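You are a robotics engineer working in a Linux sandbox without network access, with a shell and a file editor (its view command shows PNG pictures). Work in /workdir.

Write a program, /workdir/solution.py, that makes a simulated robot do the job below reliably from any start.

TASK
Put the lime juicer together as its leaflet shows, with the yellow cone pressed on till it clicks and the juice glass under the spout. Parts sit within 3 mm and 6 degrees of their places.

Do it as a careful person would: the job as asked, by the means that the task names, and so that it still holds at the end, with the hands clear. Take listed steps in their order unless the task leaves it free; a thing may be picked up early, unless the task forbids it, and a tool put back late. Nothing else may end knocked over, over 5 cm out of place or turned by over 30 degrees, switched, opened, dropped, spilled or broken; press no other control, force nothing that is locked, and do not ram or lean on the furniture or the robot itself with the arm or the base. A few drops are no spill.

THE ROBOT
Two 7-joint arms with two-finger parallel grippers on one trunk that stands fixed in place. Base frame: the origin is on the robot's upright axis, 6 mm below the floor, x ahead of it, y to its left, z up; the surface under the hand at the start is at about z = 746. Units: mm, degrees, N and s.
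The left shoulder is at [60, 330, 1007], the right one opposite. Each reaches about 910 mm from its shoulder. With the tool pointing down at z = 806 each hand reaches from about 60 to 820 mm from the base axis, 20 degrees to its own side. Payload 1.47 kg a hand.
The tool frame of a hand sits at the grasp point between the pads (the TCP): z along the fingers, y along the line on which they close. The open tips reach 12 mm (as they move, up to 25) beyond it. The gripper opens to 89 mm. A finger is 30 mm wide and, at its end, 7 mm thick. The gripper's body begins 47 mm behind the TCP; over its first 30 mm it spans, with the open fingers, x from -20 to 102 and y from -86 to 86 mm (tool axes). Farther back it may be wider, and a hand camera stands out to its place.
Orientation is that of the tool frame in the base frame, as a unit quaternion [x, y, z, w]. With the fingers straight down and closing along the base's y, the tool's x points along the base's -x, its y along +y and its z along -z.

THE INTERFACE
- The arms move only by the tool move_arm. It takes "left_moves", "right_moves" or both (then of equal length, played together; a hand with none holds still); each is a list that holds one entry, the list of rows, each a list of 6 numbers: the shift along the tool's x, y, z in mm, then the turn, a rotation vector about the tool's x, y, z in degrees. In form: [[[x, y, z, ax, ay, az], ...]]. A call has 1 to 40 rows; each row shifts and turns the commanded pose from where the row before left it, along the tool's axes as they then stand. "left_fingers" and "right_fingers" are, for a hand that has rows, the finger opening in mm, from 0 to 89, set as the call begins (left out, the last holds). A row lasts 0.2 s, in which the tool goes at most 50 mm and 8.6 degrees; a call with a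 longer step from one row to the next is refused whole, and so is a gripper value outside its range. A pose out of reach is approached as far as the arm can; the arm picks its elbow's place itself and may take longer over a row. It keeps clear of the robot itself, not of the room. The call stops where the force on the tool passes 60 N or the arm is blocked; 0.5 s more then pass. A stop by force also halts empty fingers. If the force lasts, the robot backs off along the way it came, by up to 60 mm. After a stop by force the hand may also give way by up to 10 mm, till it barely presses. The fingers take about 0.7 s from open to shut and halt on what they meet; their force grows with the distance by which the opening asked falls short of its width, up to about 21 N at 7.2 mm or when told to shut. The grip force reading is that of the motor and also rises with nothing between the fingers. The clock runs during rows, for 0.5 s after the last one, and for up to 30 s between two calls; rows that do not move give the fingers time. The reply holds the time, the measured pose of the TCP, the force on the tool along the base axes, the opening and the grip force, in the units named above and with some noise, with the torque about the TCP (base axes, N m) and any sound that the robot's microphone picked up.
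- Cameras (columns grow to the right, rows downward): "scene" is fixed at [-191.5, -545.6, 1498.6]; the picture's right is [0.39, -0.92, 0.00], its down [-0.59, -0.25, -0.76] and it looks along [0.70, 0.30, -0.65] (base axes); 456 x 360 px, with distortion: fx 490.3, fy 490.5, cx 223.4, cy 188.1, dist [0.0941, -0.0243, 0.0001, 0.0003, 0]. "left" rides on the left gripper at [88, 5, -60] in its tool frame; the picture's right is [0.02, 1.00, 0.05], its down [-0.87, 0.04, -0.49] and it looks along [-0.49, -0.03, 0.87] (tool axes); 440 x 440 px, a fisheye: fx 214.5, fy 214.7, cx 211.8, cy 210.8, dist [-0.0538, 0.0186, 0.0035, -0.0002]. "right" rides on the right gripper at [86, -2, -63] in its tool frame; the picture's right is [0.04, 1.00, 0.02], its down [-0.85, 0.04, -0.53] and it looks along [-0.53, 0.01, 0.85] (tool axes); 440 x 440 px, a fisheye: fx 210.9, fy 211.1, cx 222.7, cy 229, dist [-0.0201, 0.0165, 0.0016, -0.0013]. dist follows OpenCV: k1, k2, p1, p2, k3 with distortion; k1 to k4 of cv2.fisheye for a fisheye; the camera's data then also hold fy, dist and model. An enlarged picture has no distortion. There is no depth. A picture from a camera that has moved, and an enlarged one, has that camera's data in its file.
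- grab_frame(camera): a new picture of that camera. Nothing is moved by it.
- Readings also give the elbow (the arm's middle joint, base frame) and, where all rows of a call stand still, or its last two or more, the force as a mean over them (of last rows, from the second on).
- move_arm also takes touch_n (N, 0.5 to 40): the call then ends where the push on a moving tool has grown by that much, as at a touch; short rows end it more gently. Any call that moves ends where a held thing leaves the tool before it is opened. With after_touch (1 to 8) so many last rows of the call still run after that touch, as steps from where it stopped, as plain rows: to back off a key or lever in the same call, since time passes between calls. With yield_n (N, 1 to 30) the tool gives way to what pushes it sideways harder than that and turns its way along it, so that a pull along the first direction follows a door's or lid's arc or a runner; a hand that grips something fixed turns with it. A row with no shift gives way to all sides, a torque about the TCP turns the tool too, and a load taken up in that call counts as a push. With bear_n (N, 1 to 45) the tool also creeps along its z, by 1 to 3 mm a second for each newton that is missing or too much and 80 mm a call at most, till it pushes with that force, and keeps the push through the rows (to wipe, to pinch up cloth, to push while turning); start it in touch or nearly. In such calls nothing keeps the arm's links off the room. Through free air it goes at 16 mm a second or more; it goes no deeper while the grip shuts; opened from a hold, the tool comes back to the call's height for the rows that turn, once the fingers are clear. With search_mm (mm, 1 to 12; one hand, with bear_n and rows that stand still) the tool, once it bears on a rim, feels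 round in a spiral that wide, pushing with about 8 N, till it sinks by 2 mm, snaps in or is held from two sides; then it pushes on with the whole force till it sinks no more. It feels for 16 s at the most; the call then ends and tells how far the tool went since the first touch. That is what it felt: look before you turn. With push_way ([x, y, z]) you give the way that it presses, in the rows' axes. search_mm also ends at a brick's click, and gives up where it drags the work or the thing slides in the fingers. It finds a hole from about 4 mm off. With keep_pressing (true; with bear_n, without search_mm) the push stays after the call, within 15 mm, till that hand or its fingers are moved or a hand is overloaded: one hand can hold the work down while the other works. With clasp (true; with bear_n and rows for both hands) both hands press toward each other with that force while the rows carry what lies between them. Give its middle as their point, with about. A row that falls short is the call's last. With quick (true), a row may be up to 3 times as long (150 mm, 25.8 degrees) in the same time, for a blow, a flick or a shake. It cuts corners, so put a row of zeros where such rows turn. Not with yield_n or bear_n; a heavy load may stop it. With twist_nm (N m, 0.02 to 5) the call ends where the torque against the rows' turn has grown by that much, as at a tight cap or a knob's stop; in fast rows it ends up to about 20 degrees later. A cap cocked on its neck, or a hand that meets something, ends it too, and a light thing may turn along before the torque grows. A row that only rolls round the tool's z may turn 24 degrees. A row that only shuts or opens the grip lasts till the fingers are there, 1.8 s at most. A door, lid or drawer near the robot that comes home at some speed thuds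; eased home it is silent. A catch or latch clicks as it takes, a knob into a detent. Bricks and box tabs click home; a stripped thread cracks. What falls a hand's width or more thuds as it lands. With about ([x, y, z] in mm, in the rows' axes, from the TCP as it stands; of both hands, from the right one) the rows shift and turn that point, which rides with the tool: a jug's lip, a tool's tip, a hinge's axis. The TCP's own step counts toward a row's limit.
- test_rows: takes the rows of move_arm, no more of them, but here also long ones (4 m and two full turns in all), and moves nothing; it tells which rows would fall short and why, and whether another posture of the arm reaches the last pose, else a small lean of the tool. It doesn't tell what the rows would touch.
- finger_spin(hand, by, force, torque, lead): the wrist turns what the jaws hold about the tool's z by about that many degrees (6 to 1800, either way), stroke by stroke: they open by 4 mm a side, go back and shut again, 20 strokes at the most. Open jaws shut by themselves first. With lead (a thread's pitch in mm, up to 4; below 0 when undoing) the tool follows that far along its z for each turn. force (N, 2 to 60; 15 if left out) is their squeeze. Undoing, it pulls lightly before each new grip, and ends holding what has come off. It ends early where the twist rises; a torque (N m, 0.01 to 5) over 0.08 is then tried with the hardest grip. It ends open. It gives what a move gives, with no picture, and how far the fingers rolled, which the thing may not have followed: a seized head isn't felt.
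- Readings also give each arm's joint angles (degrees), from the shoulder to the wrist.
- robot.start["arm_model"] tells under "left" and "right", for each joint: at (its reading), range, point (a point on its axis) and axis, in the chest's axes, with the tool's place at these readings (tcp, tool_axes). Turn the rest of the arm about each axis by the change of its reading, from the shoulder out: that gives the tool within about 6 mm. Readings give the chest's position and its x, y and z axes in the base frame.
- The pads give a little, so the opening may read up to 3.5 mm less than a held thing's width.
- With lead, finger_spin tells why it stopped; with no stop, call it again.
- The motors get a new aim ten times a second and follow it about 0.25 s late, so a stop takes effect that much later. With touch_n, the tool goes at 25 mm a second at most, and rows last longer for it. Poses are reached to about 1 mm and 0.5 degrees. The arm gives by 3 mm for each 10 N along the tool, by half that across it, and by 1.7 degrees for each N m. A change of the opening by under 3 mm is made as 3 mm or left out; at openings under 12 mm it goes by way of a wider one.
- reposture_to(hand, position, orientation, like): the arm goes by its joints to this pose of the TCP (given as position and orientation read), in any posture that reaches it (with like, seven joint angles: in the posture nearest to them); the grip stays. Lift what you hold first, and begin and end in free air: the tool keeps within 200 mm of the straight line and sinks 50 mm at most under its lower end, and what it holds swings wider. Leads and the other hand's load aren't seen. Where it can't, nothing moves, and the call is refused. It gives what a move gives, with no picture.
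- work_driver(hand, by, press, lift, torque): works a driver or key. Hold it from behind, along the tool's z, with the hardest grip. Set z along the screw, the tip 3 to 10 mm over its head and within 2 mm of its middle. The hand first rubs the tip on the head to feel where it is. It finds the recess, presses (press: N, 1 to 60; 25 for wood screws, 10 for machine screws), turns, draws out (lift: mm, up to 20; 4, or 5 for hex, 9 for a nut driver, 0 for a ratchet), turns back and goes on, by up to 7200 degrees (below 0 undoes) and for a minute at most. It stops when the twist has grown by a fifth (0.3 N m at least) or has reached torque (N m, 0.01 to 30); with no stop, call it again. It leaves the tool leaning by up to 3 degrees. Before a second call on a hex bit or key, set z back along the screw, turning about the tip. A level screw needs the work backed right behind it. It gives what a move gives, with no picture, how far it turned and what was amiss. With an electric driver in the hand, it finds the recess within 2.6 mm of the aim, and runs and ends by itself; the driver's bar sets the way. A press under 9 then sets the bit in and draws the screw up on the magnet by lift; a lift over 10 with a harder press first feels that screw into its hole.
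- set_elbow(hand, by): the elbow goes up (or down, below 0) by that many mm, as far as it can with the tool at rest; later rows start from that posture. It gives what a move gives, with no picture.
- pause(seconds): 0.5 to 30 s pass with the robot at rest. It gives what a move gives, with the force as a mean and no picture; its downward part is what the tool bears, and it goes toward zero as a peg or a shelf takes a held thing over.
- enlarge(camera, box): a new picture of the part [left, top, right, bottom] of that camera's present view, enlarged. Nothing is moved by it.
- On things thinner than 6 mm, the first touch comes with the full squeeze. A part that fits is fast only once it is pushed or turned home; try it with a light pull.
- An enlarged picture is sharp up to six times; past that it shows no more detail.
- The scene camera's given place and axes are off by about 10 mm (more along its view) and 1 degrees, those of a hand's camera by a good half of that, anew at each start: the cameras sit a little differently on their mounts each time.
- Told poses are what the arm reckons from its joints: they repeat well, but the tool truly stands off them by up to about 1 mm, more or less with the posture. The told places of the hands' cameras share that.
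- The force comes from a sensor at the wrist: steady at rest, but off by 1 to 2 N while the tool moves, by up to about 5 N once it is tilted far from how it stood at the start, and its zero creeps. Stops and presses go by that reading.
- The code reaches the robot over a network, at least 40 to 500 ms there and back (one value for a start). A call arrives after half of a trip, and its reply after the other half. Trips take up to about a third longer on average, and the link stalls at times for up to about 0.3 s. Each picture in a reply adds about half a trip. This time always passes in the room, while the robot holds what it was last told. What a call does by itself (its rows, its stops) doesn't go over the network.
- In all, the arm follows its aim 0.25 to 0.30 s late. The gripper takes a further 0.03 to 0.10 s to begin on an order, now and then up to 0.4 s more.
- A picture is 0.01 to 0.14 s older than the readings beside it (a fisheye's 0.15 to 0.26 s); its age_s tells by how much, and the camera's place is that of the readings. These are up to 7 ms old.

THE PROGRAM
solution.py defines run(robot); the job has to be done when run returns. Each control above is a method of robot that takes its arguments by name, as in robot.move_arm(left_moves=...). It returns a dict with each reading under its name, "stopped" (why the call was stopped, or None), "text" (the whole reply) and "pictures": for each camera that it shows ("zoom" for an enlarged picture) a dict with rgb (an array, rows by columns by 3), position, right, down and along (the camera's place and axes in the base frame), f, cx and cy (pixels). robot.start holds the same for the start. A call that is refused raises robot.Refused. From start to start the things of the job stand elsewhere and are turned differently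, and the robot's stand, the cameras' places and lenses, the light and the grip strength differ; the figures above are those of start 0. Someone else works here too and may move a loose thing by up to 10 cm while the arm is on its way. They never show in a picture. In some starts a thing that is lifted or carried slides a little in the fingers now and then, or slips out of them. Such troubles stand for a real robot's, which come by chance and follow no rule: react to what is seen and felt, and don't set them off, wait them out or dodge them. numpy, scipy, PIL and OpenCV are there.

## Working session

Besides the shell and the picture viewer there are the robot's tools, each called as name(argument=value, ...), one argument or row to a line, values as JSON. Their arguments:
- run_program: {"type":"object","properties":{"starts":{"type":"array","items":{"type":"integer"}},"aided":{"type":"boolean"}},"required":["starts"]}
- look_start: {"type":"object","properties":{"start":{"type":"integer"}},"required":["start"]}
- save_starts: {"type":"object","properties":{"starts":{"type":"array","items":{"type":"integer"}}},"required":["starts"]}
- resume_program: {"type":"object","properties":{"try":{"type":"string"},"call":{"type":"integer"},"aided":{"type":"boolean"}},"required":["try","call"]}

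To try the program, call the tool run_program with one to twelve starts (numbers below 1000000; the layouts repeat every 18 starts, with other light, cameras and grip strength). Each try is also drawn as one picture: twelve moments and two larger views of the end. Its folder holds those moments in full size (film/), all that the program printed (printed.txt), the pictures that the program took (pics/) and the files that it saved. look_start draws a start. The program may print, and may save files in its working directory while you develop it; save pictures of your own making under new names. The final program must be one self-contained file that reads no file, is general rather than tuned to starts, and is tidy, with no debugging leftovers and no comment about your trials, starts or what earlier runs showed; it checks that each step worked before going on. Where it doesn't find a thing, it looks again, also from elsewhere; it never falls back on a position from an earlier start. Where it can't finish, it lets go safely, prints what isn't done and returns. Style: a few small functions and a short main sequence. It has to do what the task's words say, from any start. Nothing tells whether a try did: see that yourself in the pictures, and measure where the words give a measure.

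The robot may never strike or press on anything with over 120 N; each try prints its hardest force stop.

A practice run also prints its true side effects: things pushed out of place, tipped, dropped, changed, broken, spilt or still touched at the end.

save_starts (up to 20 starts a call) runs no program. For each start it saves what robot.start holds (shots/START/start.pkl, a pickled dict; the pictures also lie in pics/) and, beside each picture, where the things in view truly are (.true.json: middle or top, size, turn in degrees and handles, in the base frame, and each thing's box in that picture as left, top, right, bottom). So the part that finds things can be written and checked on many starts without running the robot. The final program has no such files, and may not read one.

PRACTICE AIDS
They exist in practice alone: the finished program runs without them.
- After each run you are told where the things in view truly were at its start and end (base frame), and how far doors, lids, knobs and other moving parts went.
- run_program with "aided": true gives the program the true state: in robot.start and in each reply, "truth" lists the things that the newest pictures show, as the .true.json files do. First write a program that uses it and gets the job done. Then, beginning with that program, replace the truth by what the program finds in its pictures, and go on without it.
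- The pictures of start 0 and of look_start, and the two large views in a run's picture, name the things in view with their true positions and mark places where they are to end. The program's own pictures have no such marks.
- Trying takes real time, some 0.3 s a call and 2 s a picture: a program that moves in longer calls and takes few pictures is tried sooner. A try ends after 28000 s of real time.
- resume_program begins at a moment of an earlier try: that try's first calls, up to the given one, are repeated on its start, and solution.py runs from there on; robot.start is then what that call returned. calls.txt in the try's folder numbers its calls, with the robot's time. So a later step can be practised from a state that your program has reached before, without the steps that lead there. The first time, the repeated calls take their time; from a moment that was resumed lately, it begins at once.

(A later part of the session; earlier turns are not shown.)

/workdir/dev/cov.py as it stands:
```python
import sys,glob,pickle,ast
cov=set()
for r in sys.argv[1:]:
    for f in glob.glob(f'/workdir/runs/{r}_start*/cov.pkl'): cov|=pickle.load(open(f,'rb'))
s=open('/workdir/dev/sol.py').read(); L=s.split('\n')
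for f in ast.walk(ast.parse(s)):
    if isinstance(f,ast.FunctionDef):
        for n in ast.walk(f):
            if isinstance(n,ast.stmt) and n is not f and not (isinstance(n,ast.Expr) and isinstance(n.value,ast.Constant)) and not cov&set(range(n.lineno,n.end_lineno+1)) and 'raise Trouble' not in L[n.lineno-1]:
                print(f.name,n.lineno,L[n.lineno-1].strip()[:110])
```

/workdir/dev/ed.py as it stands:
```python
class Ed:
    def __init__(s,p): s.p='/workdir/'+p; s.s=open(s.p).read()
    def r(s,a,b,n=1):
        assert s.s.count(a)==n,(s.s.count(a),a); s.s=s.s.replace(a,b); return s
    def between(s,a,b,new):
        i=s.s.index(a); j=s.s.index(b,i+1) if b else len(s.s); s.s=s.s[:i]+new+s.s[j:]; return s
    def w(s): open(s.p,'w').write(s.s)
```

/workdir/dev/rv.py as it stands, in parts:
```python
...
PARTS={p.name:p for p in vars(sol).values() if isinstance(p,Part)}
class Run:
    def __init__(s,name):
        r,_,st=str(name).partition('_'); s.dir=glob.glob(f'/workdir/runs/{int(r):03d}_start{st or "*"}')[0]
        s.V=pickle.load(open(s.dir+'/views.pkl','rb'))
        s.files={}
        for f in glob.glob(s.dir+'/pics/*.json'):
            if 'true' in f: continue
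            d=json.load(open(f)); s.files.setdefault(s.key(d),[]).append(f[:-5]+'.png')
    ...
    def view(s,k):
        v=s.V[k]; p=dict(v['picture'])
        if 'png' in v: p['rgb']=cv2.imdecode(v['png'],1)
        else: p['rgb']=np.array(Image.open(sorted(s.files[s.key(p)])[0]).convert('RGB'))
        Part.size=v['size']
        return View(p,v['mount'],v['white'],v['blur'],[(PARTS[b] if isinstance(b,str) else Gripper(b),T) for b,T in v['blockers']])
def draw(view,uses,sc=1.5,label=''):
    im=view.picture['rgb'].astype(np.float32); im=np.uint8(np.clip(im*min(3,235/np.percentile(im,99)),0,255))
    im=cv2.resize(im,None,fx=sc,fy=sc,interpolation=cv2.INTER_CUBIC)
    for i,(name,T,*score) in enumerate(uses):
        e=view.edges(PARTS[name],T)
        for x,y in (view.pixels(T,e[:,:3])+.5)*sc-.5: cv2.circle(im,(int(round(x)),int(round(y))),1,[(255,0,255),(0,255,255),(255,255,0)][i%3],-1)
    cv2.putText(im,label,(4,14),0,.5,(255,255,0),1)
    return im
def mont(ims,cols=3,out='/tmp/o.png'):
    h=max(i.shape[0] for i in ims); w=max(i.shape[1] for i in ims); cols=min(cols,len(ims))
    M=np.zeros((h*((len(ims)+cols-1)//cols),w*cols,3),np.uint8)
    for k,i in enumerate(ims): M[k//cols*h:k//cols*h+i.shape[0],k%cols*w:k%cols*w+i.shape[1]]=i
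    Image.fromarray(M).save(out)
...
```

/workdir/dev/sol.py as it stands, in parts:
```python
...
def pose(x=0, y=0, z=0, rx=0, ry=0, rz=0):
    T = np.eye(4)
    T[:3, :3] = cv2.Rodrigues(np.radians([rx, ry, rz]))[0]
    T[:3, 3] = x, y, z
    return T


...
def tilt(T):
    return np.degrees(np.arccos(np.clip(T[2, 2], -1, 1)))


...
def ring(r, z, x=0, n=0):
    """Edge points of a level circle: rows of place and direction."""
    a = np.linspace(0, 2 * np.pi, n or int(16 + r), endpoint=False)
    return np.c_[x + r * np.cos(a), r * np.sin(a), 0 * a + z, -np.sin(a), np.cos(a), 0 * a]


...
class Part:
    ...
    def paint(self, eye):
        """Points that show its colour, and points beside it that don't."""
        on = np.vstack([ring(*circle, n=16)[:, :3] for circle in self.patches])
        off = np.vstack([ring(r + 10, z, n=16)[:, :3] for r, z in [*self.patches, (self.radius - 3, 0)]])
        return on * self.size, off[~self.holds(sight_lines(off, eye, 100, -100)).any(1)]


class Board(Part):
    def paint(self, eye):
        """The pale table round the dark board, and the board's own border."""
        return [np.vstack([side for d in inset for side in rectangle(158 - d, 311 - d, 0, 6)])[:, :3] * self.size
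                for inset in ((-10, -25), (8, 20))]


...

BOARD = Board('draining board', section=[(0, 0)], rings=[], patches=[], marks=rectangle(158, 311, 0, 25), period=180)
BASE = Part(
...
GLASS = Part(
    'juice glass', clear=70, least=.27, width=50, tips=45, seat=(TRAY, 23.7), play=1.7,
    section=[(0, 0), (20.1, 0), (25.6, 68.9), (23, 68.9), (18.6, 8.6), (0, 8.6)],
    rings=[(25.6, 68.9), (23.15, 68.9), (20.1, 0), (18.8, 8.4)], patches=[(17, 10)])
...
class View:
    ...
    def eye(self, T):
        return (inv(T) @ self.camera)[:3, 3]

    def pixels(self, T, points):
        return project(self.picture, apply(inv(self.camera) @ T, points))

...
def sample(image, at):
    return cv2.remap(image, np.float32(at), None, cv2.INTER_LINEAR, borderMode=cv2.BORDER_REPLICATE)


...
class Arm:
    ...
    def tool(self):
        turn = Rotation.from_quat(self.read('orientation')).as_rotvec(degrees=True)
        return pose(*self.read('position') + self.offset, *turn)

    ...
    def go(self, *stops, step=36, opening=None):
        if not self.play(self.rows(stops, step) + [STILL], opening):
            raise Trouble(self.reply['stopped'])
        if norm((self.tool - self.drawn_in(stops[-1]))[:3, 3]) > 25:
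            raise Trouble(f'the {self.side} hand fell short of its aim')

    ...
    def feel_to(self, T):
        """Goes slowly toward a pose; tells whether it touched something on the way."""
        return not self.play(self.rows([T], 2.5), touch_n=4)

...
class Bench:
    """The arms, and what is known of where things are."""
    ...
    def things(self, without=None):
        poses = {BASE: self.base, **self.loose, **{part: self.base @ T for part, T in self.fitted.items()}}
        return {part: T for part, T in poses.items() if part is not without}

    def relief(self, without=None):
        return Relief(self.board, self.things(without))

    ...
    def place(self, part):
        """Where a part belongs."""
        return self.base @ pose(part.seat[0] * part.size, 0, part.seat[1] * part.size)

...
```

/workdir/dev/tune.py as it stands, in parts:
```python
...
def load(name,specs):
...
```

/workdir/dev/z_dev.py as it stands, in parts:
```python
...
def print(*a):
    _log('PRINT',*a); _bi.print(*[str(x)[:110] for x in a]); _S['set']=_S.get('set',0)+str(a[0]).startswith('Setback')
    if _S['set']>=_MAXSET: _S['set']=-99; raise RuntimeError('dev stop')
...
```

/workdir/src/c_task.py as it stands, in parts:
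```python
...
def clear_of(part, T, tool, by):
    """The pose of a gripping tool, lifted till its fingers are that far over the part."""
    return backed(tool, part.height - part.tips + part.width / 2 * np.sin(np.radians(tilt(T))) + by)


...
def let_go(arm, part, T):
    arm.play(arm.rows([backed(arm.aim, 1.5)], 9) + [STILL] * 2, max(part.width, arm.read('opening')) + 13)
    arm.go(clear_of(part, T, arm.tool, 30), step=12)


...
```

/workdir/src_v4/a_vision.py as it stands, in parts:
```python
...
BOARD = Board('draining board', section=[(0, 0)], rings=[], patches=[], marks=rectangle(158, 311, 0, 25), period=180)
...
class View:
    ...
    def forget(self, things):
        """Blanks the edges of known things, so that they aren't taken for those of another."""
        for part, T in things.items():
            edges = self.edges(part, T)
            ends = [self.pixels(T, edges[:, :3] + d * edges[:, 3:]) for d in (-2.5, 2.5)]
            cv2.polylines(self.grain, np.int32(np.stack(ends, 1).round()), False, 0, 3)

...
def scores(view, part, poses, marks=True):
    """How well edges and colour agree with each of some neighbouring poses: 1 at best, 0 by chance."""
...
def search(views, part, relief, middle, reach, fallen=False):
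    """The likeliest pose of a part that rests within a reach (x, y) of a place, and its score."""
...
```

```bash
cd /workdir; python3 dev/cov.py 039; for s in 87 59 69; do echo "=== $s"; grep -E "PRINT|EVENT|MOVED|RESULT|HUNT|search|PLAN" runs/039_start$s/log.txt | tail -n 60 | grep -E "$( [ $s = 87 ] && echo 'sieve' || ([ $s = 59 ] && echo 'glass|beaker' || echo 'yellow|small'))" | head -n 22 | cut -c1-190; done
```

```text
follow_juicer 968 bench.base = fit(views, BASE, turned(views, BASE, pose(*shift) @ bench.base), (.3, .3, 0, 0, 0, 2))[0]
check_stack 985 bench.loose[part] = bench.base @ bench.fitted.pop(part)
grip_pose 1013 height = min(part.height - 6, part.tips + 14) - 11 * sine
pick 1170 let_go(arm, part, T)
bring 1215 put = pose(*45 * bench.base[:2, 0], -12) @ put
fit_part 1310 del bench.loose[part]
run 1364 print(f'The {arm.side} hand could not withdraw: {trouble}.')
way 620 goal += 360 * np.sign(twist)
=== 87
[215 469s] PRINT Setback: the pulp sieve is not where it should be.
[225 483s]  search pulp sieve  v64.. 0.34 cpu 2 [ 565.4 -165.9  873.9] h166.2 t0.0 ERR [ 22.4 120.1 130.9] yaw 0.0 truetilt 0
[225 483s]  search pulp sieve  v64.. 0.34 cpu 0 [ 565.4 -165.9  873.9] h166.2 t0.0 ERR [ 22.4 120.1 130.9] yaw 0.0 truetilt 0
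[234 512s]  search pulp sieve  v68.. 0.65 cpu 3 [ 543.3 -285.3  743.5] h-8.5 t0.0 ERR [0.3 0.7 0.5] yaw 0.0 truetilt 0
[243 541s]  search pulp sieve  v72.. 0.92 cpu 2 [ 543.5 -285.6  743.5] h-8.5 t0.0 ERR [0.5 0.4 0.5] yaw 0.0 truetilt 0
[243 541s] HUNT pulp sieve v72 0.92 [ 543.5 -285.6  743.5] h-8.5 t0.0 ERR [0.5 0.4 0.5] yaw 0.0 truetilt 0
[243 541s] PLAN pulp sieve right cost 0.0 | psi 13 lean 0 str 419 | psi 14 lean 0 str 491 crowd [0. 0.]
[253 555s] EVENT DROP pulp sieve [569.4, -241.7, 1002.9] o 0.0
[263 575s]  search pulp sieve  v77.. 0.33 cpu 2 [ 565.  -165.7  873.9] h166.2 t0.0 ERR [-76.  127.3 130.9] yaw 0.0 truetilt 180
[263 575s]  search pulp sieve  v77.. 0.33 cpu 0 [ 565.  -165.7  873.9] h166.2 t0.0 ERR [-76.  127.3 130.9] yaw 0.0 truetilt 180
[272 604s]  search pulp sieve  v81.. 0.44 cpu 3 [ 638.1 -294.4  743.5] h-8.6 t0.0 ERR [-2.9 -1.4  0.5] yaw 0.0 truetilt 180
[281 632s]  search pulp sieve  v85.. 0.73 cpu 2 [ 642.7 -291.5  743.5] h-8.6 t0.0 ERR [1.7 1.5 0.5] yaw 0.0 truetilt 180
[281 632s]  search pulp sieve fallen v85.. 0.78 cpu 41 [ 639.8 -293.1  737.5] h-8.6 t10.1 ERR [ 1.   1.  -5.6] yaw 0.0 truetilt 180
[281 632s] HUNT pulp sieve v85 0.78 [ 639.8 -293.1  737.5] h-8.6 t10.1 ERR [ 1.   1.  -5.6] yaw 0.0 truetilt 180
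[281 632s] PLAN pulp sieve right cost 0.5 | psi -70 lean 10 str 503 | psi -70 lean 0 str 432 crowd [0. 0.]
[284 666s] PRINT Setback: the pulp sieve is not where it should be.
[294 680s]  search pulp sieve  v90.. 0.33 cpu 2 [ 565.1 -166.   873.9] h166.2 t0.0 ERR [-75.9 127.  130.9] yaw 0.0 truetilt 180
[294 680s]  search pulp sieve  v90.. 0.33 cpu 0 [ 565.1 -166.   873.9] h166.2 t0.0 ERR [-75.9 127.  130.9] yaw 0.0 truetilt 180
[303 705s]  search pulp sieve  v94.. 0.44 cpu 4 [ 638.1 -295.2  743.5] h-8.6 t0.0 ERR [-2.9 -2.2  0.5] yaw 0.0 truetilt 180
[312 733s]  search pulp sieve  v98.. 0.74 cpu 2 [ 642.9 -291.8  743.5] h-8.6 t0.0 ERR [1.9 1.2 0.5] yaw 0.0 truetilt 180
[312 733s]  search pulp sieve fallen v98.. 0.78 cpu 40 [ 641.5 -292.   770.3] h-8.6 t179.4 ERR [ 0.6  0.9 -0.7] yaw 0.0 truetilt 180
[312 733s] HUNT pulp sieve v98 0.78 [ 641.5 -292.   770.3] h-8.6 t179.4 ERR [ 0.6  0.9 -0.7] yaw 0.0 truetilt 180
=== 59
[220 546s]  search juice glass fallen v64.. 0.29 cpu 55 [462.9  73.4 766.2] h6.0 t58.7 ERR [160.1   1.8  30.3] yaw 0.0 truetilt 87
[220 546s] HUNT juice glass v64 0.29 [462.9  73.4 766.2] h6.0 t58.7 ERR [160.1   1.8  30.3] yaw 0.0 truetilt 87
[233 598s]  search juice glass  v68.. 0.12 cpu 1 [ 702.8 -136.1  741.4] h5.6 t0.0 ERR [ 396.8 -178.1   22.3] yaw 0.0 truetilt 87
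[233 598s]  search juice glass fallen v68.. 0.25 cpu 52 [696.2 -58.9 795. ] h5.7 t71.9 ERR [422.6 -94.1  51.8] yaw 0.0 truetilt 87
[233 598s] HUNT juice glass v68 0.25 [696.2 -58.9 795. ] h5.7 t71.9 ERR [422.6 -94.1  51.8] yaw 0.0 truetilt 87
[242 643s]  search juice glass  v72.. 0.10 cpu 1 [655.3 330.  741.4] h5.6 t0.0 ERR [349.3 288.   22.3] yaw 0.0 truetilt 87
[242 643s]  search juice glass fallen v72.. 0.22 cpu 53 [546.8  57.6 865.9] h-9.0 t52.8 ERR [261.5  34.1 133. ] yaw 0.0 truetilt 87
[242 643s] HUNT juice glass v72 0.22 [546.8  57.6 865.9] h-9.0 t52.8 ERR [261.5  34.1 133. ] yaw 0.0 truetilt 87
[251 689s]  search juice glass  v76.. 0.47 cpu 1 [ 540.2 -368.2  731.4] h5.6 t0.0 ERR [ 234.2 -410.2   12.3] yaw 0.0 truetilt 87
[251 689s]  search juice glass fallen v76.. 0.35 cpu 54 [ 448.3 -333.9  785.7] h5.4 t110.4 ERR [ 145.3 -408.4   19.5] yaw 0.0 truetilt 87
[251 689s] HUNT juice glass v76 0.47 [ 540.2 -368.2  731.4] h5.6 t0.0 ERR [ 234.2 -410.2   12.3] yaw 0.0 truetilt 87
[251 689s] PLAN juice glass right cost 0.5 | psi 120 lean 0 str 408 | psi 131 lean 0 str 476 crowd [0. 0.]
[259 741s] TRUTH MOVED water beaker [540.0, -373.0, 762.0] [500.0, 20.0, 920.0] yaw -81.0 -25.0 tilt 1
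[261 744s] TRUTH MOVED water beaker [500.0, 20.0, 920.0] [481.0, 22.0, 819.0] yaw -25.0 -25.0 tilt 0
[263 746s] TRUTH MOVED water beaker [481.0, 22.0, 819.0] [480.0, 21.0, 808.0] yaw -25.0 -25.0 tilt 2
[264 748s] TRUTH MOVED water beaker [480.0, 21.0, 808.0] [480.0, 22.0, 797.0] yaw -25.0 -25.0 tilt 2
[266 755s] TRUTH MOVED water beaker [480.0, 22.0, 797.0] [540.0, -374.0, 787.0] yaw -25.0 -81.0 tilt 1
[267 758s] TRUTH MOVED water beaker [540.0, -374.0, 787.0] [540.0, -374.0, 762.0] yaw -81.0 -81.0 tilt 0
[269 762s] PRINT Setback: the juice glass did not meet its seat.
[279 778s]  search juice glass  v83.. 0.31 cpu 0 [470.3  24.1 765.4] h-168.6 t0.0 ERR [164.3 -17.9  46.2] yaw 0.0 truetilt 87
[279 778s] PLAN juice glass right cost 0.5 | psi 120 lean 0 str 406 | psi 131 lean 0 str 476 crowd [0. 0.]
[288 806s] TRUTH MOVED water beaker [541.0, -374.0, 762.0] [499.0, 19.0, 909.0] yaw -81.0 -25.0 tilt 0
=== 69
[157 321s] PLAN yellow cone right cost 0.7 | psi -1 lean 7 str 599 | psi -2 lean 7 str 445 crowd [0.  0.5]
[168 335s] EVENT DROP small cone [656.2, 48.9, 975.8] o 0.0
[179 357s]  search yellow cone  v43.. 0.19 cpu 0 [ 582.9 -136.3  881.1] h166.1 t0.0 ERR [-146.1 -156.3  149.3] yaw 0.0 truetilt 118
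[188 383s]  search yellow cone  v47.. 0.43 cpu 2 [736.3  24.8 742.6] h-8.6 t0.0 ERR [ 7.3  4.8 10.8] yaw 0.0 truetilt 118
[200 409s]  search yellow cone  v51.. 0.63 cpu 1 [735.3  24.9 742.6] h-8.6 t0.0 ERR [ 6.3  4.9 10.8] yaw 0.0 truetilt 118
[200 409s]  search yellow cone fallen v51.. 0.81 cpu 29 [742.   29.4 757.6] h-77.2 t117.3 ERR [-0.5  0.4 -0.8] yaw 0.0 truetilt 118
[200 409s] HUNT yellow cone v51 0.81 [742.   29.4 757.6] h-77.2 t117.3 ERR [-0.5  0.4 -0.8] yaw 0.0 truetilt 118
[200 409s] PLAN RELAY yellow cone right cost 104.0 | psi 6 lean 29 str 574 | psi -56 lean 50 str 553 crowd [113.6   0. ]
[206 454s] PRINT Setback: the fingers met something on their way to the yellow cone.
[216 471s]  search yellow cone  v56.. 0.47 cpu 0 [ 555.2 -142.   881.1] h166.1 t0.0 ERR [-2.8  4.   6.3] yaw 0.0 truetilt 118
[225 500s]  search yellow cone  v60.. 0.50 cpu 2 [ 549.1 -142.1  894.4] h-8.6 t0.0 ERR [-8.9  3.9 19.7] yaw 0.0 truetilt 118
[234 527s]  search yellow cone  v64.. 0.11 cpu 1 [604.1 -90.7 742.6] h-8.6 t0.0 ERR [  46.1   55.3 -132.2] yaw 0.0 truetilt 118
[234 527s]  search yellow cone fallen v64.. 0.60 cpu 34 [ 545.3 -135.5  901.6] h97.6 t118.9 ERR [-0.5  0.3 -0.2] yaw 0.0 truetilt 118
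[234 527s] HUNT yellow cone v64 0.60 [ 545.3 -135.5  901.6] h97.6 t118.9 ERR [-0.5  0.3 -0.2] yaw 0.0 truetilt 118
[234 527s] PLAN RELAY yellow cone right cost 39.6 | psi -59 lean 29 str 536 | psi -56 lean 50 str 343 crowd [87.7  0. ]
[239 568s] PRINT Setback: the fingers met something on their way to the yellow cone.
[249 582s]  search yellow cone  v69.. 0.53 cpu 0 [ 550.  -184.5  881.1] h166.1 t0.0 ERR [3.  0.5 6.3] yaw 0.0 truetilt 119
[258 608s]  search yellow cone  v73.. 0.24 cpu 2 [ 595.4 -352.7  742.6] h-8.6 t0.0 ERR [  48.4 -167.7 -132.2] yaw 0.0 truetilt 119
[267 635s]  search yellow cone  v77.. 0.15 cpu 1 [ 606.  -254.3  742.6] h-8.6 t0.0 ERR [  59.   -69.3 -132.2] yaw 0.0 truetilt 119
[267 635s]  search yellow cone fallen v77.. 0.62 cpu 34 [ 562.1 -187.3  901.7] h-171.8 t118.1 ERR [-0.8  0.2  0.1] yaw 0.0 truetilt 119
[267 635s] HUNT yellow cone v77 0.62 [ 562.1 -187.3  901.7] h-171.8 t118.1 ERR [-0.8  0.2  0.1] yaw 0.0 truetilt 119
[267 635s] PLAN RELAY yellow cone right cost 190.9 | psi -27 lean 35 str 400 | psi -56 lean 50 str 553 crowd [159.7   0. ]
```

```bash
cd /workdir && export OMP_NUM_THREADS=1 && awk -F'[][ ]' '$2>=201 && $2<=211' runs/039_start69/log.txt | cut -c1-170; cd dev; python3 - <<'E'
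from rv import *
R=Run('39_59'); ims=[draw(R.view(76),[u for u in R.V[76]['uses'] if u[0]=='juice glass'][:1],1,'59 v76')]
R=Run('39_69'); ims+=[draw(R.view(55),R.V[55]['uses'][-1:],1,'69 v55'),draw(R.view(68),R.V[68]['uses'][-1:],1,'69 v68')]
mont(ims)
import colorsys
out=[]
for s in range(0,54):
    j=json.load(open(f'../shots/{s}/pics/000_scene.true.json')) if os.path.exists(f'../shots/{s}/pics/000_scene.true.json') else []
    for t in (j if isinstance(j,list) else j['things']):
        if t['name']=='water beaker':
            l,tp,r,b=[int(v) for v in t['box']]; im=np.array(Image.open(f'../shots/{s}/pics/000_scene.png').convert('RGB'))
            c=np.median(im[tp+(b-tp)//3:b-(b-tp)//3+1,l+(r-l)//3:r-(r-l)//3+1].reshape(-1,3),0)/255; h,sa,v=colorsys.rgb_to_hsv(*c); out.append(f'{s}:{h*360:.0f}/{sa:.2f}')
print(*out)
E
```

```text
[201 443s]    mv l rep [370.3, 400.1, 1097.4] F [-0.1, 0.4, -0.6] o 88.8 j [16, -33, -20, 123, -11, 88, 0] e [-50, 383, 1278]
[202 446s]    mv r rep [730.8, -1.1, 988.1] F [0.1, 0.7, -0.6] o 88.8 j [25, 39, -4, 67, 23, 50, -24] e [266, -237, 1200]
[203 448s]    mv r 6 [730.2, 0.8, 849.0] F [-0.2, 0.6, -0.3] o 46.7 j [23, 47, 0, 76, 27, 33, -32] e [288, -229, 1168]
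[204 448s]  spot yellow cone v55 score 0.91 [742.6  28.8 757.3] h-77.4 t117.7 ERR [ 0.1 -0.2 -1.1] yaw 0.0 truetilt 118
[205 450s]    mv r 2 [728.1, 2.9, 823.5] F [0.0, 1.1, 0.0] o 46.4 j [23, 49, 1, 77, 28, 31, -33] e [294, -227, 1158]
[206 454s]    mv r 25 [724.8, 9.7, 782.0] F [-0.5, 1.4, 0.5] o 47.7 j [22, 53, 3, 77, 28, 26, -35] e [304, -224, 1139]
[206 454s] PRINT Setback: the fingers met something on their way to the yellow cone.
[207 458s]    mv r 8 [725.3, 9.6, 986.3] F [-0.8, 1.2, -0.7] o 47.7 j [24, 38, -1, 69, 21, 48, -23] e [263, -239, 1202]
[208 460s]    mv r rep [534.2, -157.1, 1002.7] F [0.1, 0.1, -0.9] o 47.7 j [13, 5, 6, 104, 0, 69, -134] e [136, -305, 1294]
[209 462s]    mv r 3 [534.0, -157.1, 1002.2] F [-0.2, 0.2, -0.7] o 88.8 j [13, 5, 6, 104, 0, 69, -134] e [136, -305, 1294]
[211 465s]    mv r rep [534.1, -157.3, 1002.2] F [-0.2, 0.4, -0.9] o 88.8 j [16, 5, 3, 104, 0, 69, -44] e [135, -303, 1294]Traceback (most recent call last):
  File "<stdin>", line 11, in <module>
KeyError: 'box'
```

View /tmp/o.png

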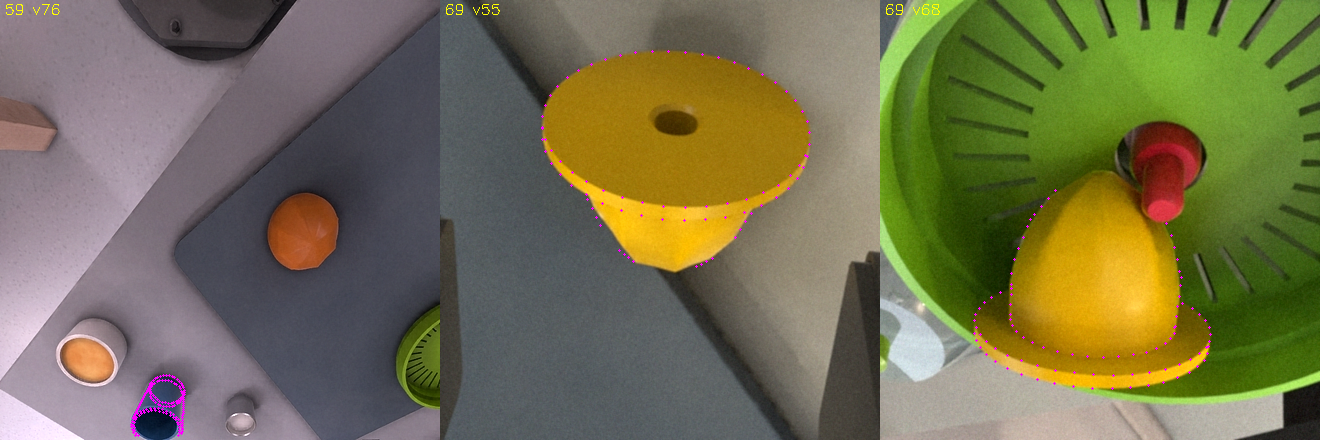

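```bash
cd /workdir && export OMP_NUM_THREADS=1 && python3 - <<'E'
import sys; sys.path[:0]=['/workdir','/workdir/dev']
from ed import Ed
Ed('src/c_task.py').r('''    arm.go(clear_of(part, T, take, 12))
    if arm.feel_to(take) and arm.tool[2, 3] > take[2, 3] + 3 + part.drop:
        raise''','''    under_brim = part.brim and tilt(T) > 90           # it overhangs, so the fingers come in along their length
    arm.go(take @ pose(z=-50) if under_brim else clear_of(part, T, take, 12))
    if arm.feel_to(take) and arm.tool[2, 3] > take[2, 3] + 3 + part.drop:
        let_go(arm, part, T)
        raise''').w()
E
./build.sh; cd dev; python3 - <<'E'
from rv import *
import colorsys
def contrast(view,part,T):
    tone=view.tone(part.hue)
    on,off=(sample(tone,view.pixels(T[None],p)).mean(1)[0] for p in part.paint(view.eye(T)))
    sat=[sample(view.hsv[...,1].copy(),view.pixels(T[None],p)).mean(1)[0] for p in part.paint(view.eye(T))]
    return on-off,sat[0]-sat[1],sat[0]
R=Run('39_59')
T=[u for u in R.V[76]['uses'] if u[0]=='juice glass'][0][1]
print('beaker',np.round([contrast(R.view(k),GLASS,T) for k in range(76,81)],2).tolist())
res={}
for d in sorted(glob.glob('../runs/03[3-9]_*'))+sorted(glob.glob('../runs/02[7-9]_*')):
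    if not os.path.exists(d+'/views.pkl'): continue
    n=os.path.basename(d).replace('start',''); R=Run(n)
    for k,v in enumerate(R.V):
        if n=='039_59' and k>=76: break
        best={}
        for name,T,sc in v['uses']:
            if PARTS[name].hue is None and name!='draining board' and sc>PARTS[name].least: best[name]=T
        if best:
            view=R.view(k)
            for name,T in best.items(): res.setdefault(name,[]).append((*contrast(view,PARTS[name],T),n,k))
for name,r in res.items():
    print(name,len(r),[(round(float(x[0]),2),x[3],x[4]) for x in sorted(r)[:4]],'sat',[round(float(x),2) for x in sorted(y[1] for y in r)[-3:]])
j=json.load(open(f'../shots/1/pics/000_scene.true.json')); print((j if isinstance(j,list) else j['things'])[0])
E
```

```text
beaker [[-0.38999998569488525, 0.18000000715255737, 0.44999998807907104], [-0.15000000596046448, 0.12999999523162842, 0.4399999976158142], [-0.49000000953674316, 0.11999999731779099, 0.5], [-0.4399999976158142, 0.15000000596046448, 0.5199999809265137], [-0.4399999976158142, 0.1599999964237213, 0.5099999904632568]]
juicer base 443 [(-1.15, '029_32', 17), (-0.81, '034_349', 21), (-0.57, '034_349', 17), (-0.52, '036_8', 17)] sat [0.23, 0.27, 0.4]
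juice glass 193 [(-1.24, '039_17', 44), (-0.58, '039_17', 41), (-0.53, '039_17', 43), (-0.25, '039_17', 42)] sat [0.15, 0.16, 0.19]
juice bowl 209 [(-0.5, '039_404', 75), (-0.26, '036_273', 31), (-0.25, '033_254', 35), (-0.24, '035_273', 48)] sat [0.06, 0.06, 0.08]
drip grid 219 [(-0.5, '039_87', 49), (-0.45, '029_24', 30), (-0.39, '036_8', 32), (-0.38, '034_273', 63)] sat [0.06, 0.07, 0.09]
{'name': 'juicer base', 'centre': [588.0, 15.0, 817.0], 'size': [113.0, 189.0, 118.0], 'yaw': -98.0, 'tilt': 0, 'foot_top_z': [758.0, 877.0], 'box': [241, 154, 306, 231]}
```

```bash
cd /workdir/dev && export OMP_NUM_THREADS=1 && python3 - <<'E'
from rv import *
rows=[]
for d in sorted(glob.glob('../runs/03[3-9]_*'))+sorted(glob.glob('../runs/02[3-9]_*')):
    if not os.path.exists(d+'/views.pkl'): continue
    n=os.path.basename(d).replace('start',''); R=Run(n)
    ks=[k for k,v in enumerate(R.V[:18]) if k>1 and v['picture'].get('model')=='fisheye'][-4:]
    if len(ks)<4: continue
    tr=R.V[ks[-1]]['truth']
    if 'water beaker' not in tr or 'juice glass' not in tr: continue
    try: views=[R.view(k) for k in ks]
    except Exception as e: continue
    o=[]
    for name in ('water beaker','juice glass'):
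        T=pose(*tr[name]['centre'])
        o.append(np.array([np.median(sample(v.hsv,v.pixels(T[None],ring(8,5,n=8)[:,:3]))[0],0) for v in views]))
    rows.append((n.split('_')[1],round(float(np.median(o[0][:,0]))),np.sort(o[0][:,1]).round(2),np.sort(o[1][:,1]).round(2)))
for r in {r[0]:r for r in rows}.values(): print(*r)
E
```

```text
254 214 [0.34 0.44 0.53 0.55] [0.06 0.07 0.07 0.35]
349 216 [0.02 0.1  0.46 0.51] [0.05 0.05 0.06 0.8 ]
102 215 [0.05 0.28 0.55 0.58] [0.06 0.06 0.07 0.48]
273 218 [0.06 0.33 0.59 0.61] [0.06 0.06 0.08 0.17]
8 213 [0.04 0.4  0.57 0.59] [0.05 0.06 0.08 0.43]
17 211 [0.35 0.45 0.47 0.65] [0.03 0.04 0.05 0.6 ]
404 217 [0.23 0.63 0.68 0.79] [0.01 0.02 0.02 0.42]
41 215 [0.08 0.56 0.57 0.6 ] [0.04 0.05 0.06 0.43]
59 215 [0.05 0.46 0.47 0.7 ] [0.05 0.06 0.06 0.51]
69 217 [0.45 0.58 0.58 0.92] [0.08 0.08 0.1  0.49]
87 221 [0.29 0.52 0.56 0.56] [0.06 0.09 0.09 0.48]
18 215 [0.04 0.47 0.65 1.  ] [0.04 0.06 0.08 0.54]
19 217 [0.02 0.48 0.54 0.54] [0.02 0.03 0.04 0.46]
20 221 [0.08 0.66 0.66 0.9 ] [0.08 0.09 0.09 0.53]
21 219 [0.1  0.42 0.6  0.62] [0.08 0.08 0.1  0.63]
22 214 [0.5  0.57 0.75 0.89] [0.08 0.08 0.1  0.36]
23 217 [0.02 0.52 0.52 0.91] [0.05 0.06 0.06 0.54]
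31 212 [0.01 0.43 0.53 0.57] [0.03 0.03 0.04 0.44]
34 217 [0.63 0.66 0.79 0.84] [0.1  0.1  0.11 0.54]
24 216 [0.05 0.36 0.63 0.67] [0.09 0.11 0.11 0.43]
25 213 [0.06 0.48 0.55 0.81] [0.05 0.06 0.07 0.61]
27 202 [0.   0.51 0.56 0.59] [0.08 0.1  0.11 0.57]
28 223 [0.07 0.41 0.58 0.76] [0.1  0.11 0.15 0.25]
29 217 [0.07 0.58 0.61 0.96] [0.02 0.08 0.1  0.94]
30 220 [0.02 0.54 0.56 0.6 ] [0.02 0.02 0.06 0.64]
32 216 [0.48 0.5  0.68 0.69] [0.05 0.08 0.11 0.47]
35 215 [0.45 0.47 0.65 0.82] [0.04 0.06 0.1  0.48]
37 228 [0.04 0.55 0.64 0.8 ] [0.01 0.02 0.04 0.43]
```

```bash
cd /workdir && export OMP_NUM_THREADS=1 && python3 - <<'E'
import sys; sys.path[:0]=['/workdir','/workdir/dev']
from ed import Ed
Ed('src/a_vision.py').r('''def agreed(views, part, poses, marks=True):
    """Scores over several views, of which one may be blocked."""
    each = np.sort([scores(view, part, poses, marks) for view in views], 0)
    return each[len(views) > 2:].mean(0)
''','''def tint(views, poses):
    """How strong a colour most views show in the middle of a glass at these poses; it tells a beaker from a glass."""
    middle = np.array([(0, 0, .55 * GLASS.height)])
    saturation = [sample(view.hsv, view.pixels(poses, middle))[:, 0, 1] for view in views]
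    return np.maximum(0, np.quantile(saturation, .33, axis=0) - .2)


def agreed(views, part, poses, marks=True):
    """Scores over several views, of which one may be blocked."""
    each = np.sort([scores(view, part, poses, marks) for view in views], 0)
    return each[len(views) > 2:].mean(0) - (1.5 * tint(views, poses) if part is GLASS else 0)
''').w()
E
./build.sh; cd dev; cat > /tmp/t.py <<'E'
import sys; sys.path.insert(0,'/workdir/dev')
from rv import *
import types
np.set_printoptions(precision=0,suppress=True)
def bench_of(d):
    b=Bench.__new__(Bench); b.base,b.board=d['base'],d['board']; b.loose={PARTS[n]:T for n,T in d['loose'].items()}; b.fitted={PARTS[n]:T for n,T in d['fitted'].items()}; return b
for d in sorted(glob.glob('../runs/039_*'))+sorted(glob.glob('../runs/02[7-9]_*')):
    n=os.path.basename(d).replace('start',''); R=Run(n)
    for k,v in enumerate(R.V):
        if 'hunt' in v and v['hunt'][0]=='juice glass':
            views=[R.view(j) for j in range(k,k+4)]; b=bench_of(v['hunt'][2]); place=v['hunt'][1][0]
            for view in views: view.forget({BOARD:b.board,**b.things()})
            T,sc=search(views,GLASS,b.relief(),place,(130,130)); t=R.V[k+3]['truth']['juice glass']
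            print(n,k,'place',place[:2,3],'found',T[:3,3],round(sc,2),'tint',round(float(tint(views,T[None])[0]),2),'true',t['centre'],t['tilt'],flush=True)
E
python3 /tmp/t.py
```

```text
039_17 41 place [ 556. -373.] found [ 555. -372.  744.] 0.8 tint 0.0 true [556.0, -371.0, 777.0] 0
039_59 56 place [478.  23.] found [312.  42. 731.] 0.17 tint 0.0 true [306.0, 42.0, 754.0] 87
039_59 60 place [443. -47.] found [311. -95. 731.] 0.19 tint 0.0 true [306.0, 42.0, 754.0] 87
039_59 64 place [425. 143.] found [290.  39. 731.] 0.23 tint 0.0 true [306.0, 42.0, 754.0] 87
039_59 68 place [632. -28.] found [ 703. -136.  741.] 0.1 tint 0.01 true [306.0, 42.0, 754.0] 87
039_59 72 place [614. 161.] found [655. 330. 741.] 0.1 tint 0.0 true [306.0, 42.0, 754.0] 87
039_59 76 place [ 462. -236.] found [ 624. -316.  731.] 0.3 tint 0.0 true [306.0, 42.0, 754.0] 87
```

```bash
cd /workdir && export OMP_NUM_THREADS=1 && grep -h "HUNT juice glass" runs/0[12]*/log.txt | cut -c1-140 | head -12; python3 - <<'E'
import sys; sys.path[:0]=['/workdir','/workdir/dev']
from ed import Ed
Ed('src/c_task.py').r('''    fallen = search(views, part, relief, place, (65, 65), fallen=True)
''','''    fallen = max(search(views, part, relief, place, (65, 65), fallen=True),
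                 search(views, part, relief, upright[0], (0, 0), fallen=True), key=lambda entry: entry[1])
''').w()
E
./build.sh; cd dev; sed -i 's/^            for view in views: view.forget.*$/            if n!="039_59" or k not in (56,64,76): continue/; s/T,sc=search(views,GLASS,b.relief(),place,(130,130))/T,sc=hunt(b,views,GLASS,place)/; s/T\[:3,3\],round(sc,2)/(T@pose(z=34))[:3,3],round(tilt(T)),round(sc,2)/' /tmp/t.py; python3 /tmp/t.py
```

```text
[148 301s] HUNT juice glass v42 0.72 [ 557.2 -102.8  741. ] h0.0 t0.0 ERR [-0.8  0.2  0. ] yaw 0.0 truetilt 0
[241 525s] HUNT juice glass v72 0.35 [518.4  91.7 909.7] h35.5 t70.6 ERR [ 32.5  66.1 116.3] yaw 0.0 truetilt 0
[273 627s] HUNT juice glass v85 0.42 [630.4  27.6 913.8] h16.9 t36.0 ERR [188.5 -26.9 137. ] yaw 0.0 truetilt 0
[305 732s] HUNT juice glass v98 0.35 [582.7 100.4 922. ] h0.3 t53.4 ERR [131.3  79.7 137.8] yaw 0.0 truetilt 0
[137 309s] HUNT juice glass v37 0.50 [ 499.8 -100.7  773.6] h-25.0 t85.3 ERR [-0.1 -0.7  0.3] yaw 0.0 truetilt 86
[175 437s] HUNT juice glass v54 0.79 [ 431.3 -302.1  740.9] h-5.7 t0.0 ERR [ 0.3  0.9 -0. ] yaw 0.0 truetilt 0
[213 537s] HUNT juice glass v67 0.80 [ 428.2 -256.8  740.9] h-5.7 t0.0 ERR [ 0.2  0.2 -0. ] yaw 0.0 truetilt 0
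[271 678s] HUNT juice glass v87 0.79 [ 437.7 -295.4  740.9] h-5.7 t0.0 ERR [ 0.7  0.6 -0. ] yaw 0.0 truetilt 0
[199 549s] HUNT juice glass v67 0.36 [735.  349.4 743.4] h-13.1 t71.4 ERR [240.3 735.6 -23.1] yaw 0.0 truetilt 0
039_59 56 place [478.  23.] found [281.  34. 761.] 129 0.39 tint 0.0 true [306.0, 42.0, 754.0] 87
039_59 64 place [425. 143.] found [466.  44. 784.] 59 0.29 tint 0.0 true [306.0, 42.0, 754.0] 87
039_59 76 place [ 462. -236.] found [ 622. -310.  775.] 13 0.41 tint 0.0 true [306.0, 42.0, 754.0] 87
```

```bash
cd /workdir && python3 - <<'E'
import sys,glob,re,collections; sys.path[:0]=['/workdir','/workdir/dev']
import numpy as np
from ed import Ed
Ed('src/c_task.py').r('''    fallen = max(search(views, part, relief, place, (65, 65), fallen=True),
                 search(views, part, relief, upright[0], (0, 0), fallen=True), key=lambda entry: entry[1])
''','''    fallen = search(views, part, relief, place, (65, 65), fallen=True)
''').w()
r=collections.defaultdict(lambda:([],[]))
for f in glob.glob('runs/0[23]*/log.txt'):
    for l in open(f):
        m=re.search(r'HUNT (\w+ \w+) v\d+ ([\d.]+).*ERR \[(.*?)\]',l)
        if m: r[m[1]][int(np.linalg.norm(np.array(m[3].split(),float))>12)].append(float(m[2]))
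for k,(a,b) in r.items(): print(k,'true',sorted(a)[:6],len(a),'false',sorted(b)[-6:],len(b))
E
```

```text
drip grid true [0.6, 0.61, 0.75, 0.84, 0.86, 0.86] 18 false [0.4, 0.42, 0.49, 0.55, 0.59, 0.6] 9
yellow cone true [0.53, 0.56, 0.58, 0.58, 0.6, 0.61] 31 false [0.16, 0.17, 0.17, 0.19, 0.3, 0.48] 6
orange cone true [0.62, 0.75, 0.86, 0.9, 0.95] 5 false [0.12, 0.17] 2
drive spindle true [0.45, 0.53, 0.69, 0.69, 0.7] 5 false [] 0
juice bowl true [0.92, 0.92, 0.92, 0.93, 0.94, 0.94] 7 false [0.24, 0.35, 0.35, 0.35, 0.37, 0.42] 6
pulp sieve true [0.78, 0.78, 0.78, 0.78, 0.92, 0.94] 9 false [] 0
drip cup true [0.93, 0.94, 0.94, 0.95, 0.96] 5 false [] 0
juice glass true [0.5, 0.72, 0.73, 0.79, 0.79, 0.8] 7 false [0.29, 0.35, 0.35, 0.36, 0.42, 0.47] 10
dust cover true [0.86, 0.92] 2 false [0.33, 0.33, 0.33, 0.34, 0.34, 0.34] 27
```

```bash
cd /workdir && python3 - <<'E'
import sys; sys.path[:0]=['/workdir','/workdir/dev']
from ed import Ed
Ed('src/c_task.py').r("        if score > .2 + part.least / 2:\n","        if score > .46:\n").w()
Ed('dev/z_dev.py').r("_MAXSET=7; _DROP=.2; _SHIFT=.1; _ONLY=''","_MAXSET=6; _DROP=1; _SHIFT=0; _ONLY='yellow'; _ROWS=(13,22)").r("integers(8,22)","integers(*_ROWS)").w()
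E
./build.sh
```

```text
(no output)
```

run_program(
  starts=[69,24,30,46],
  aided=true,
)

```text
start 69: the program ran to its end; ended at 670 s after 303 calls; force stops 0; side effects: none; picture: runs/040_start69/film.png
truly, at the start (base frame, mm): juicer base middle [527.0, -156.0, 800.0], turned -104.0 degrees; drip cup middle [413.0, -281.0, 750.0], turned 142.0 degrees; drip grid middle [600.0, -449.0, 750.0], turned -38.0 degrees; juice glass middle [496.0, -390.0, 776.0], turned -180.0 degrees; drive spindle middle [467.0, -55.0, 765.0], turned 81.0 degrees; juice bowl middle [600.0, -43.0, 762.0], turned 66.0 degrees; pulp sieve middle [595.0, -336.0, 757.0], turned 51.0 degrees; large cone middle [384.0, -354.0, 766.0], turned -87.0 degrees; dust cover middle [504.0, 70.0, 777.0], turned -50.0 degrees; small cone middle [659.0, 50.0, 761.0], turned 173.0 degrees; water beaker middle [366.0, -510.0, 763.0], turned -64.0 degrees; draining board middle [534.0, -170.0, 738.0], turned -99.0 degrees; cream pot middle [429.0, -557.0, 751.0], turned -103.0 degrees; pudding sample middle [305.0, -561.0, 753.0], turned -142.0 degrees; tasting spoon middle [543.0, -556.0, 740.0], turned -151.0 degrees
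truly, at the end (base frame, mm): juicer base middle [527.0, -156.0, 800.0], turned -104.0 degrees; drip cup middle [475.0, -142.0, 756.0], turned 169.0 degrees; drip grid middle [474.0, -142.0, 759.0], turned 76.0 degrees; juice glass middle [476.0, -143.0, 798.0], turned -145.0 degrees; juice bowl middle [549.0, -162.0, 869.0], turned -103.0 degrees; pulp sieve middle [562.0, -165.0, 888.0], turned 66.0 degrees; large cone middle [564.0, -164.0, 907.0], turned -23.0 degrees; dust cover middle [563.0, -165.0, 928.0], turned -75.0 degrees; small cone middle [564.0, -165.0, 899.0], turned 155.0 degrees; water beaker middle [366.0, -510.0, 763.0], turned -64.0 degrees; pudding sample middle [305.0, -561.0, 753.0], turned -142.0 degrees; cream pot middle [429.0, -557.0, 751.0], turned -103.0 degrees; tasting spoon middle [543.0, -556.0, 740.0], turned -151.0 degrees; napkin middle [635.0, 291.0, 753.0], its own corners [[653.0, 357.0, 734.0], [541.0, 285.0, 737.0], [593.0, 170.0, 734.0], [737.0, 350.0, 736.0]], 29% lying open
Setback: the drip grid is not where it should be.
Setback: injected drop.
The juicer is together.

start 24: the program ran to its end; ended at 937 s after 378 calls; force stops 0; side effects: jc small was dropped, not set down; picture: runs/040_start24/film.png
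truly, at the start (base frame, mm): juicer base middle [568.0, 25.0, 810.0], turned -108.0 degrees; drip cup middle [446.0, -73.0, 760.0], turned 56.0 degrees; drip grid middle [623.0, -260.0, 759.0], turned 146.0 degrees; juice glass middle [495.0, -202.0, 785.0], turned 159.0 degrees; drive spindle middle [485.0, 147.0, 775.0], turned 172.0 degrees; juice bowl middle [642.0, 155.0, 771.0], turned -29.0 degrees; pulp sieve middle [589.0, -125.0, 767.0], turned 5.0 degrees; large cone middle [422.0, -169.0, 776.0], turned 35.0 degrees; dust cover middle [486.0, 257.0, 786.0], turned -168.0 degrees; small cone middle [709.0, 267.0, 771.0], turned -49.0 degrees; draining board middle [556.0, 33.0, 748.0], turned -97.0 degrees; pudding sample middle [389.0, -415.0, 764.0], turned -101.0 degrees
truly, at the end (base frame, mm): juicer base middle [568.0, 25.0, 810.0], turned -108.0 degrees; drip cup middle [516.0, 42.0, 766.0], turned 65.0 degrees; drip grid middle [516.0, 43.0, 768.0], turned -106.0 degrees; juice glass middle [516.0, 40.0, 808.0], turned 176.0 degrees; drive spindle middle [604.0, 11.0, 877.0], turned -108.0 degrees; juice bowl middle [590.0, 16.0, 880.0], turned -105.0 degrees; pulp sieve middle [606.0, 12.0, 899.0], turned 15.0 degrees; large cone middle [422.0, -169.0, 776.0], turned 35.0 degrees; dust cover middle [486.0, 257.0, 786.0], turned -168.0 degrees; small cone middle [608.0, 47.0, 904.0], turned 38.0 degrees; draining board middle [556.0, 33.0, 748.0], turned -97.0 degrees; pudding sample middle [389.0, -415.0, 764.0], turned -101.0 degrees; water beaker middle [511.0, -455.0, 774.0], turned -114.0 degrees; cream pot middle [598.0, -421.0, 762.0], turned -55.0 degrees; tasting tray leaflet middle [878.0, -177.0, 881.0], turned -88.0 degrees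; juicer leaflet middle [867.0, 330.0, 881.0], turned -88.0 degrees
Setback: injected drop.
Setback: the fingers met something on their way to the yellow cone.
Setback: the fingers met something on their way to the yellow cone.
Setback: the fingers met something on their way to the yellow cone.
Setback: the fingers met something on their way to the yellow cone.
Setback: the fingers met something on their way to the yellow cone.
CRASH

start 30: the program ran to its end; ended at 588 s after 265 calls; force stops 0; side effects: none; picture: runs/040_start30/film.png
truly, at the start (base frame, mm): juicer base middle [456.0, -148.0, 799.0], turned -112.0 degrees; drip cup middle [343.0, -213.0, 748.0], turned 108.0 degrees; drip grid middle [536.0, -419.0, 748.0], turned 146.0 degrees; juice glass middle [425.0, -357.0, 774.0], turned -108.0 degrees; drive spindle middle [394.0, -18.0, 763.0], turned 0.0 degrees; juice bowl middle [534.0, 14.0, 760.0], turned 142.0 degrees; pulp sieve middle [548.0, -274.0, 755.0], turned 129.0 degrees; large cone middle [351.0, -325.0, 765.0], turned 99.0 degrees; dust cover middle [399.0, 113.0, 775.0], turned -120.0 degrees; small cone middle [591.0, 127.0, 759.0], turned -90.0 degrees; cream pot middle [476.0, -479.0, 749.0], turned -106.0 degrees; water beaker middle [424.0, -564.0, 761.0], turned -151.0 degrees; pudding sample middle [309.0, -482.0, 751.0], turned -101.0 degrees; draining board middle [468.0, -130.0, 736.0], turned -96.0 degrees; tasting spoon middle [553.0, -584.0, 737.0], turned -117.0 degrees; tasting tray leaflet middle [789.0, -370.0, 867.0], turned -98.0 degrees
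truly, at the end (base frame, mm): juicer base middle [456.0, -148.0, 799.0], turned -112.0 degrees; drip cup middle [406.0, -126.0, 754.0], turned 82.0 degrees; drip grid middle [406.0, -127.0, 757.0], turned -110.0 degrees; juice glass middle [406.0, -127.0, 796.0], turned -75.0 degrees; juice bowl middle [478.0, -156.0, 868.0], turned -112.0 degrees; pulp sieve middle [490.0, -162.0, 887.0], turned 143.0 degrees; large cone middle [492.0, -161.0, 907.0], turned 102.0 degrees; dust cover middle [491.0, -161.0, 928.0], turned -156.0 degrees; small cone middle [491.0, -161.0, 899.0], turned -117.0 degrees; water beaker middle [424.0, -564.0, 761.0], turned -151.0 degrees; pudding sample middle [309.0, -482.0, 751.0], turned -101.0 degrees; cream pot middle [476.0, -479.0, 749.0], turned -106.0 degrees; tasting spoon middle [553.0, -584.0, 737.0], turned -117.0 degrees; napkin middle [591.0, 335.0, 751.0], its own corners [[604.0, 403.0, 732.0], [498.0, 322.0, 735.0], [560.0, 212.0, 732.0], [688.0, 403.0, 734.0]], 29% lying open
Setback: injected drop.
The juicer is together.

start 46: the program ran to its end; ended at 558 s after 273 calls; force stops 0; side effects: none; picture: runs/040_start46/film.png
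truly, at the start (base frame, mm): juicer base middle [523.0, 17.0, 812.0], turned -97.0 degrees; drip cup middle [426.0, -72.0, 761.0], turned 98.0 degrees; drip grid middle [636.0, -257.0, 760.0], turned -21.0 degrees; juice glass middle [499.0, -213.0, 787.0], turned -77.0 degrees; drive spindle middle [445.0, 128.0, 776.0], turned 84.0 degrees; juice bowl middle [604.0, 186.0, 773.0], turned -109.0 degrees; pulp sieve middle [598.0, -131.0, 768.0], turned -37.0 degrees; large cone middle [438.0, -163.0, 778.0], turned -153.0 degrees; dust cover middle [440.0, 257.0, 788.0], turned 1.0 degrees; small cone middle [624.0, 286.0, 772.0], turned 81.0 degrees; draining board middle [530.0, 21.0, 749.0], turned -91.0 degrees; napkin middle [535.0, 469.0, 763.0], its own corners [[534.0, 538.0, 745.0], [445.0, 438.0, 748.0], [527.0, 342.0, 745.0], [617.0, 554.0, 746.0]], 29% lying open
truly, at the end (base frame, mm): juicer base middle [524.0, 17.0, 812.0], turned -97.0 degrees; drip cup middle [468.0, 25.0, 767.0], turned 111.0 degrees; drip grid middle [467.0, 24.0, 770.0], turned 83.0 degrees; juice glass middle [468.0, 22.0, 810.0], turned -54.0 degrees; juice bowl middle [546.0, 13.0, 883.0], turned -98.0 degrees; pulp sieve middle [561.0, 11.0, 903.0], turned -25.0 degrees; large cone middle [561.0, 12.0, 923.0], turned -129.0 degrees; dust cover middle [561.0, 12.0, 944.0], turned -25.0 degrees; small cone middle [562.0, 11.0, 915.0], turned 33.0 degrees; pudding sample middle [396.0, -372.0, 764.0], turned -139.0 degrees; water beaker middle [502.0, -366.0, 774.0], turned -106.0 degrees; napkin middle [535.0, 469.0, 763.0], its own corners [[534.0, 538.0, 745.0], [445.0, 438.0, 748.0], [527.0, 342.0, 745.0], [617.0, 554.0, 746.0]], 29% lying open; cream pot middle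 [546.0, -446.0, 762.0], turned -131.0 degrees
Setback: injected drop.
The juicer is together.
```

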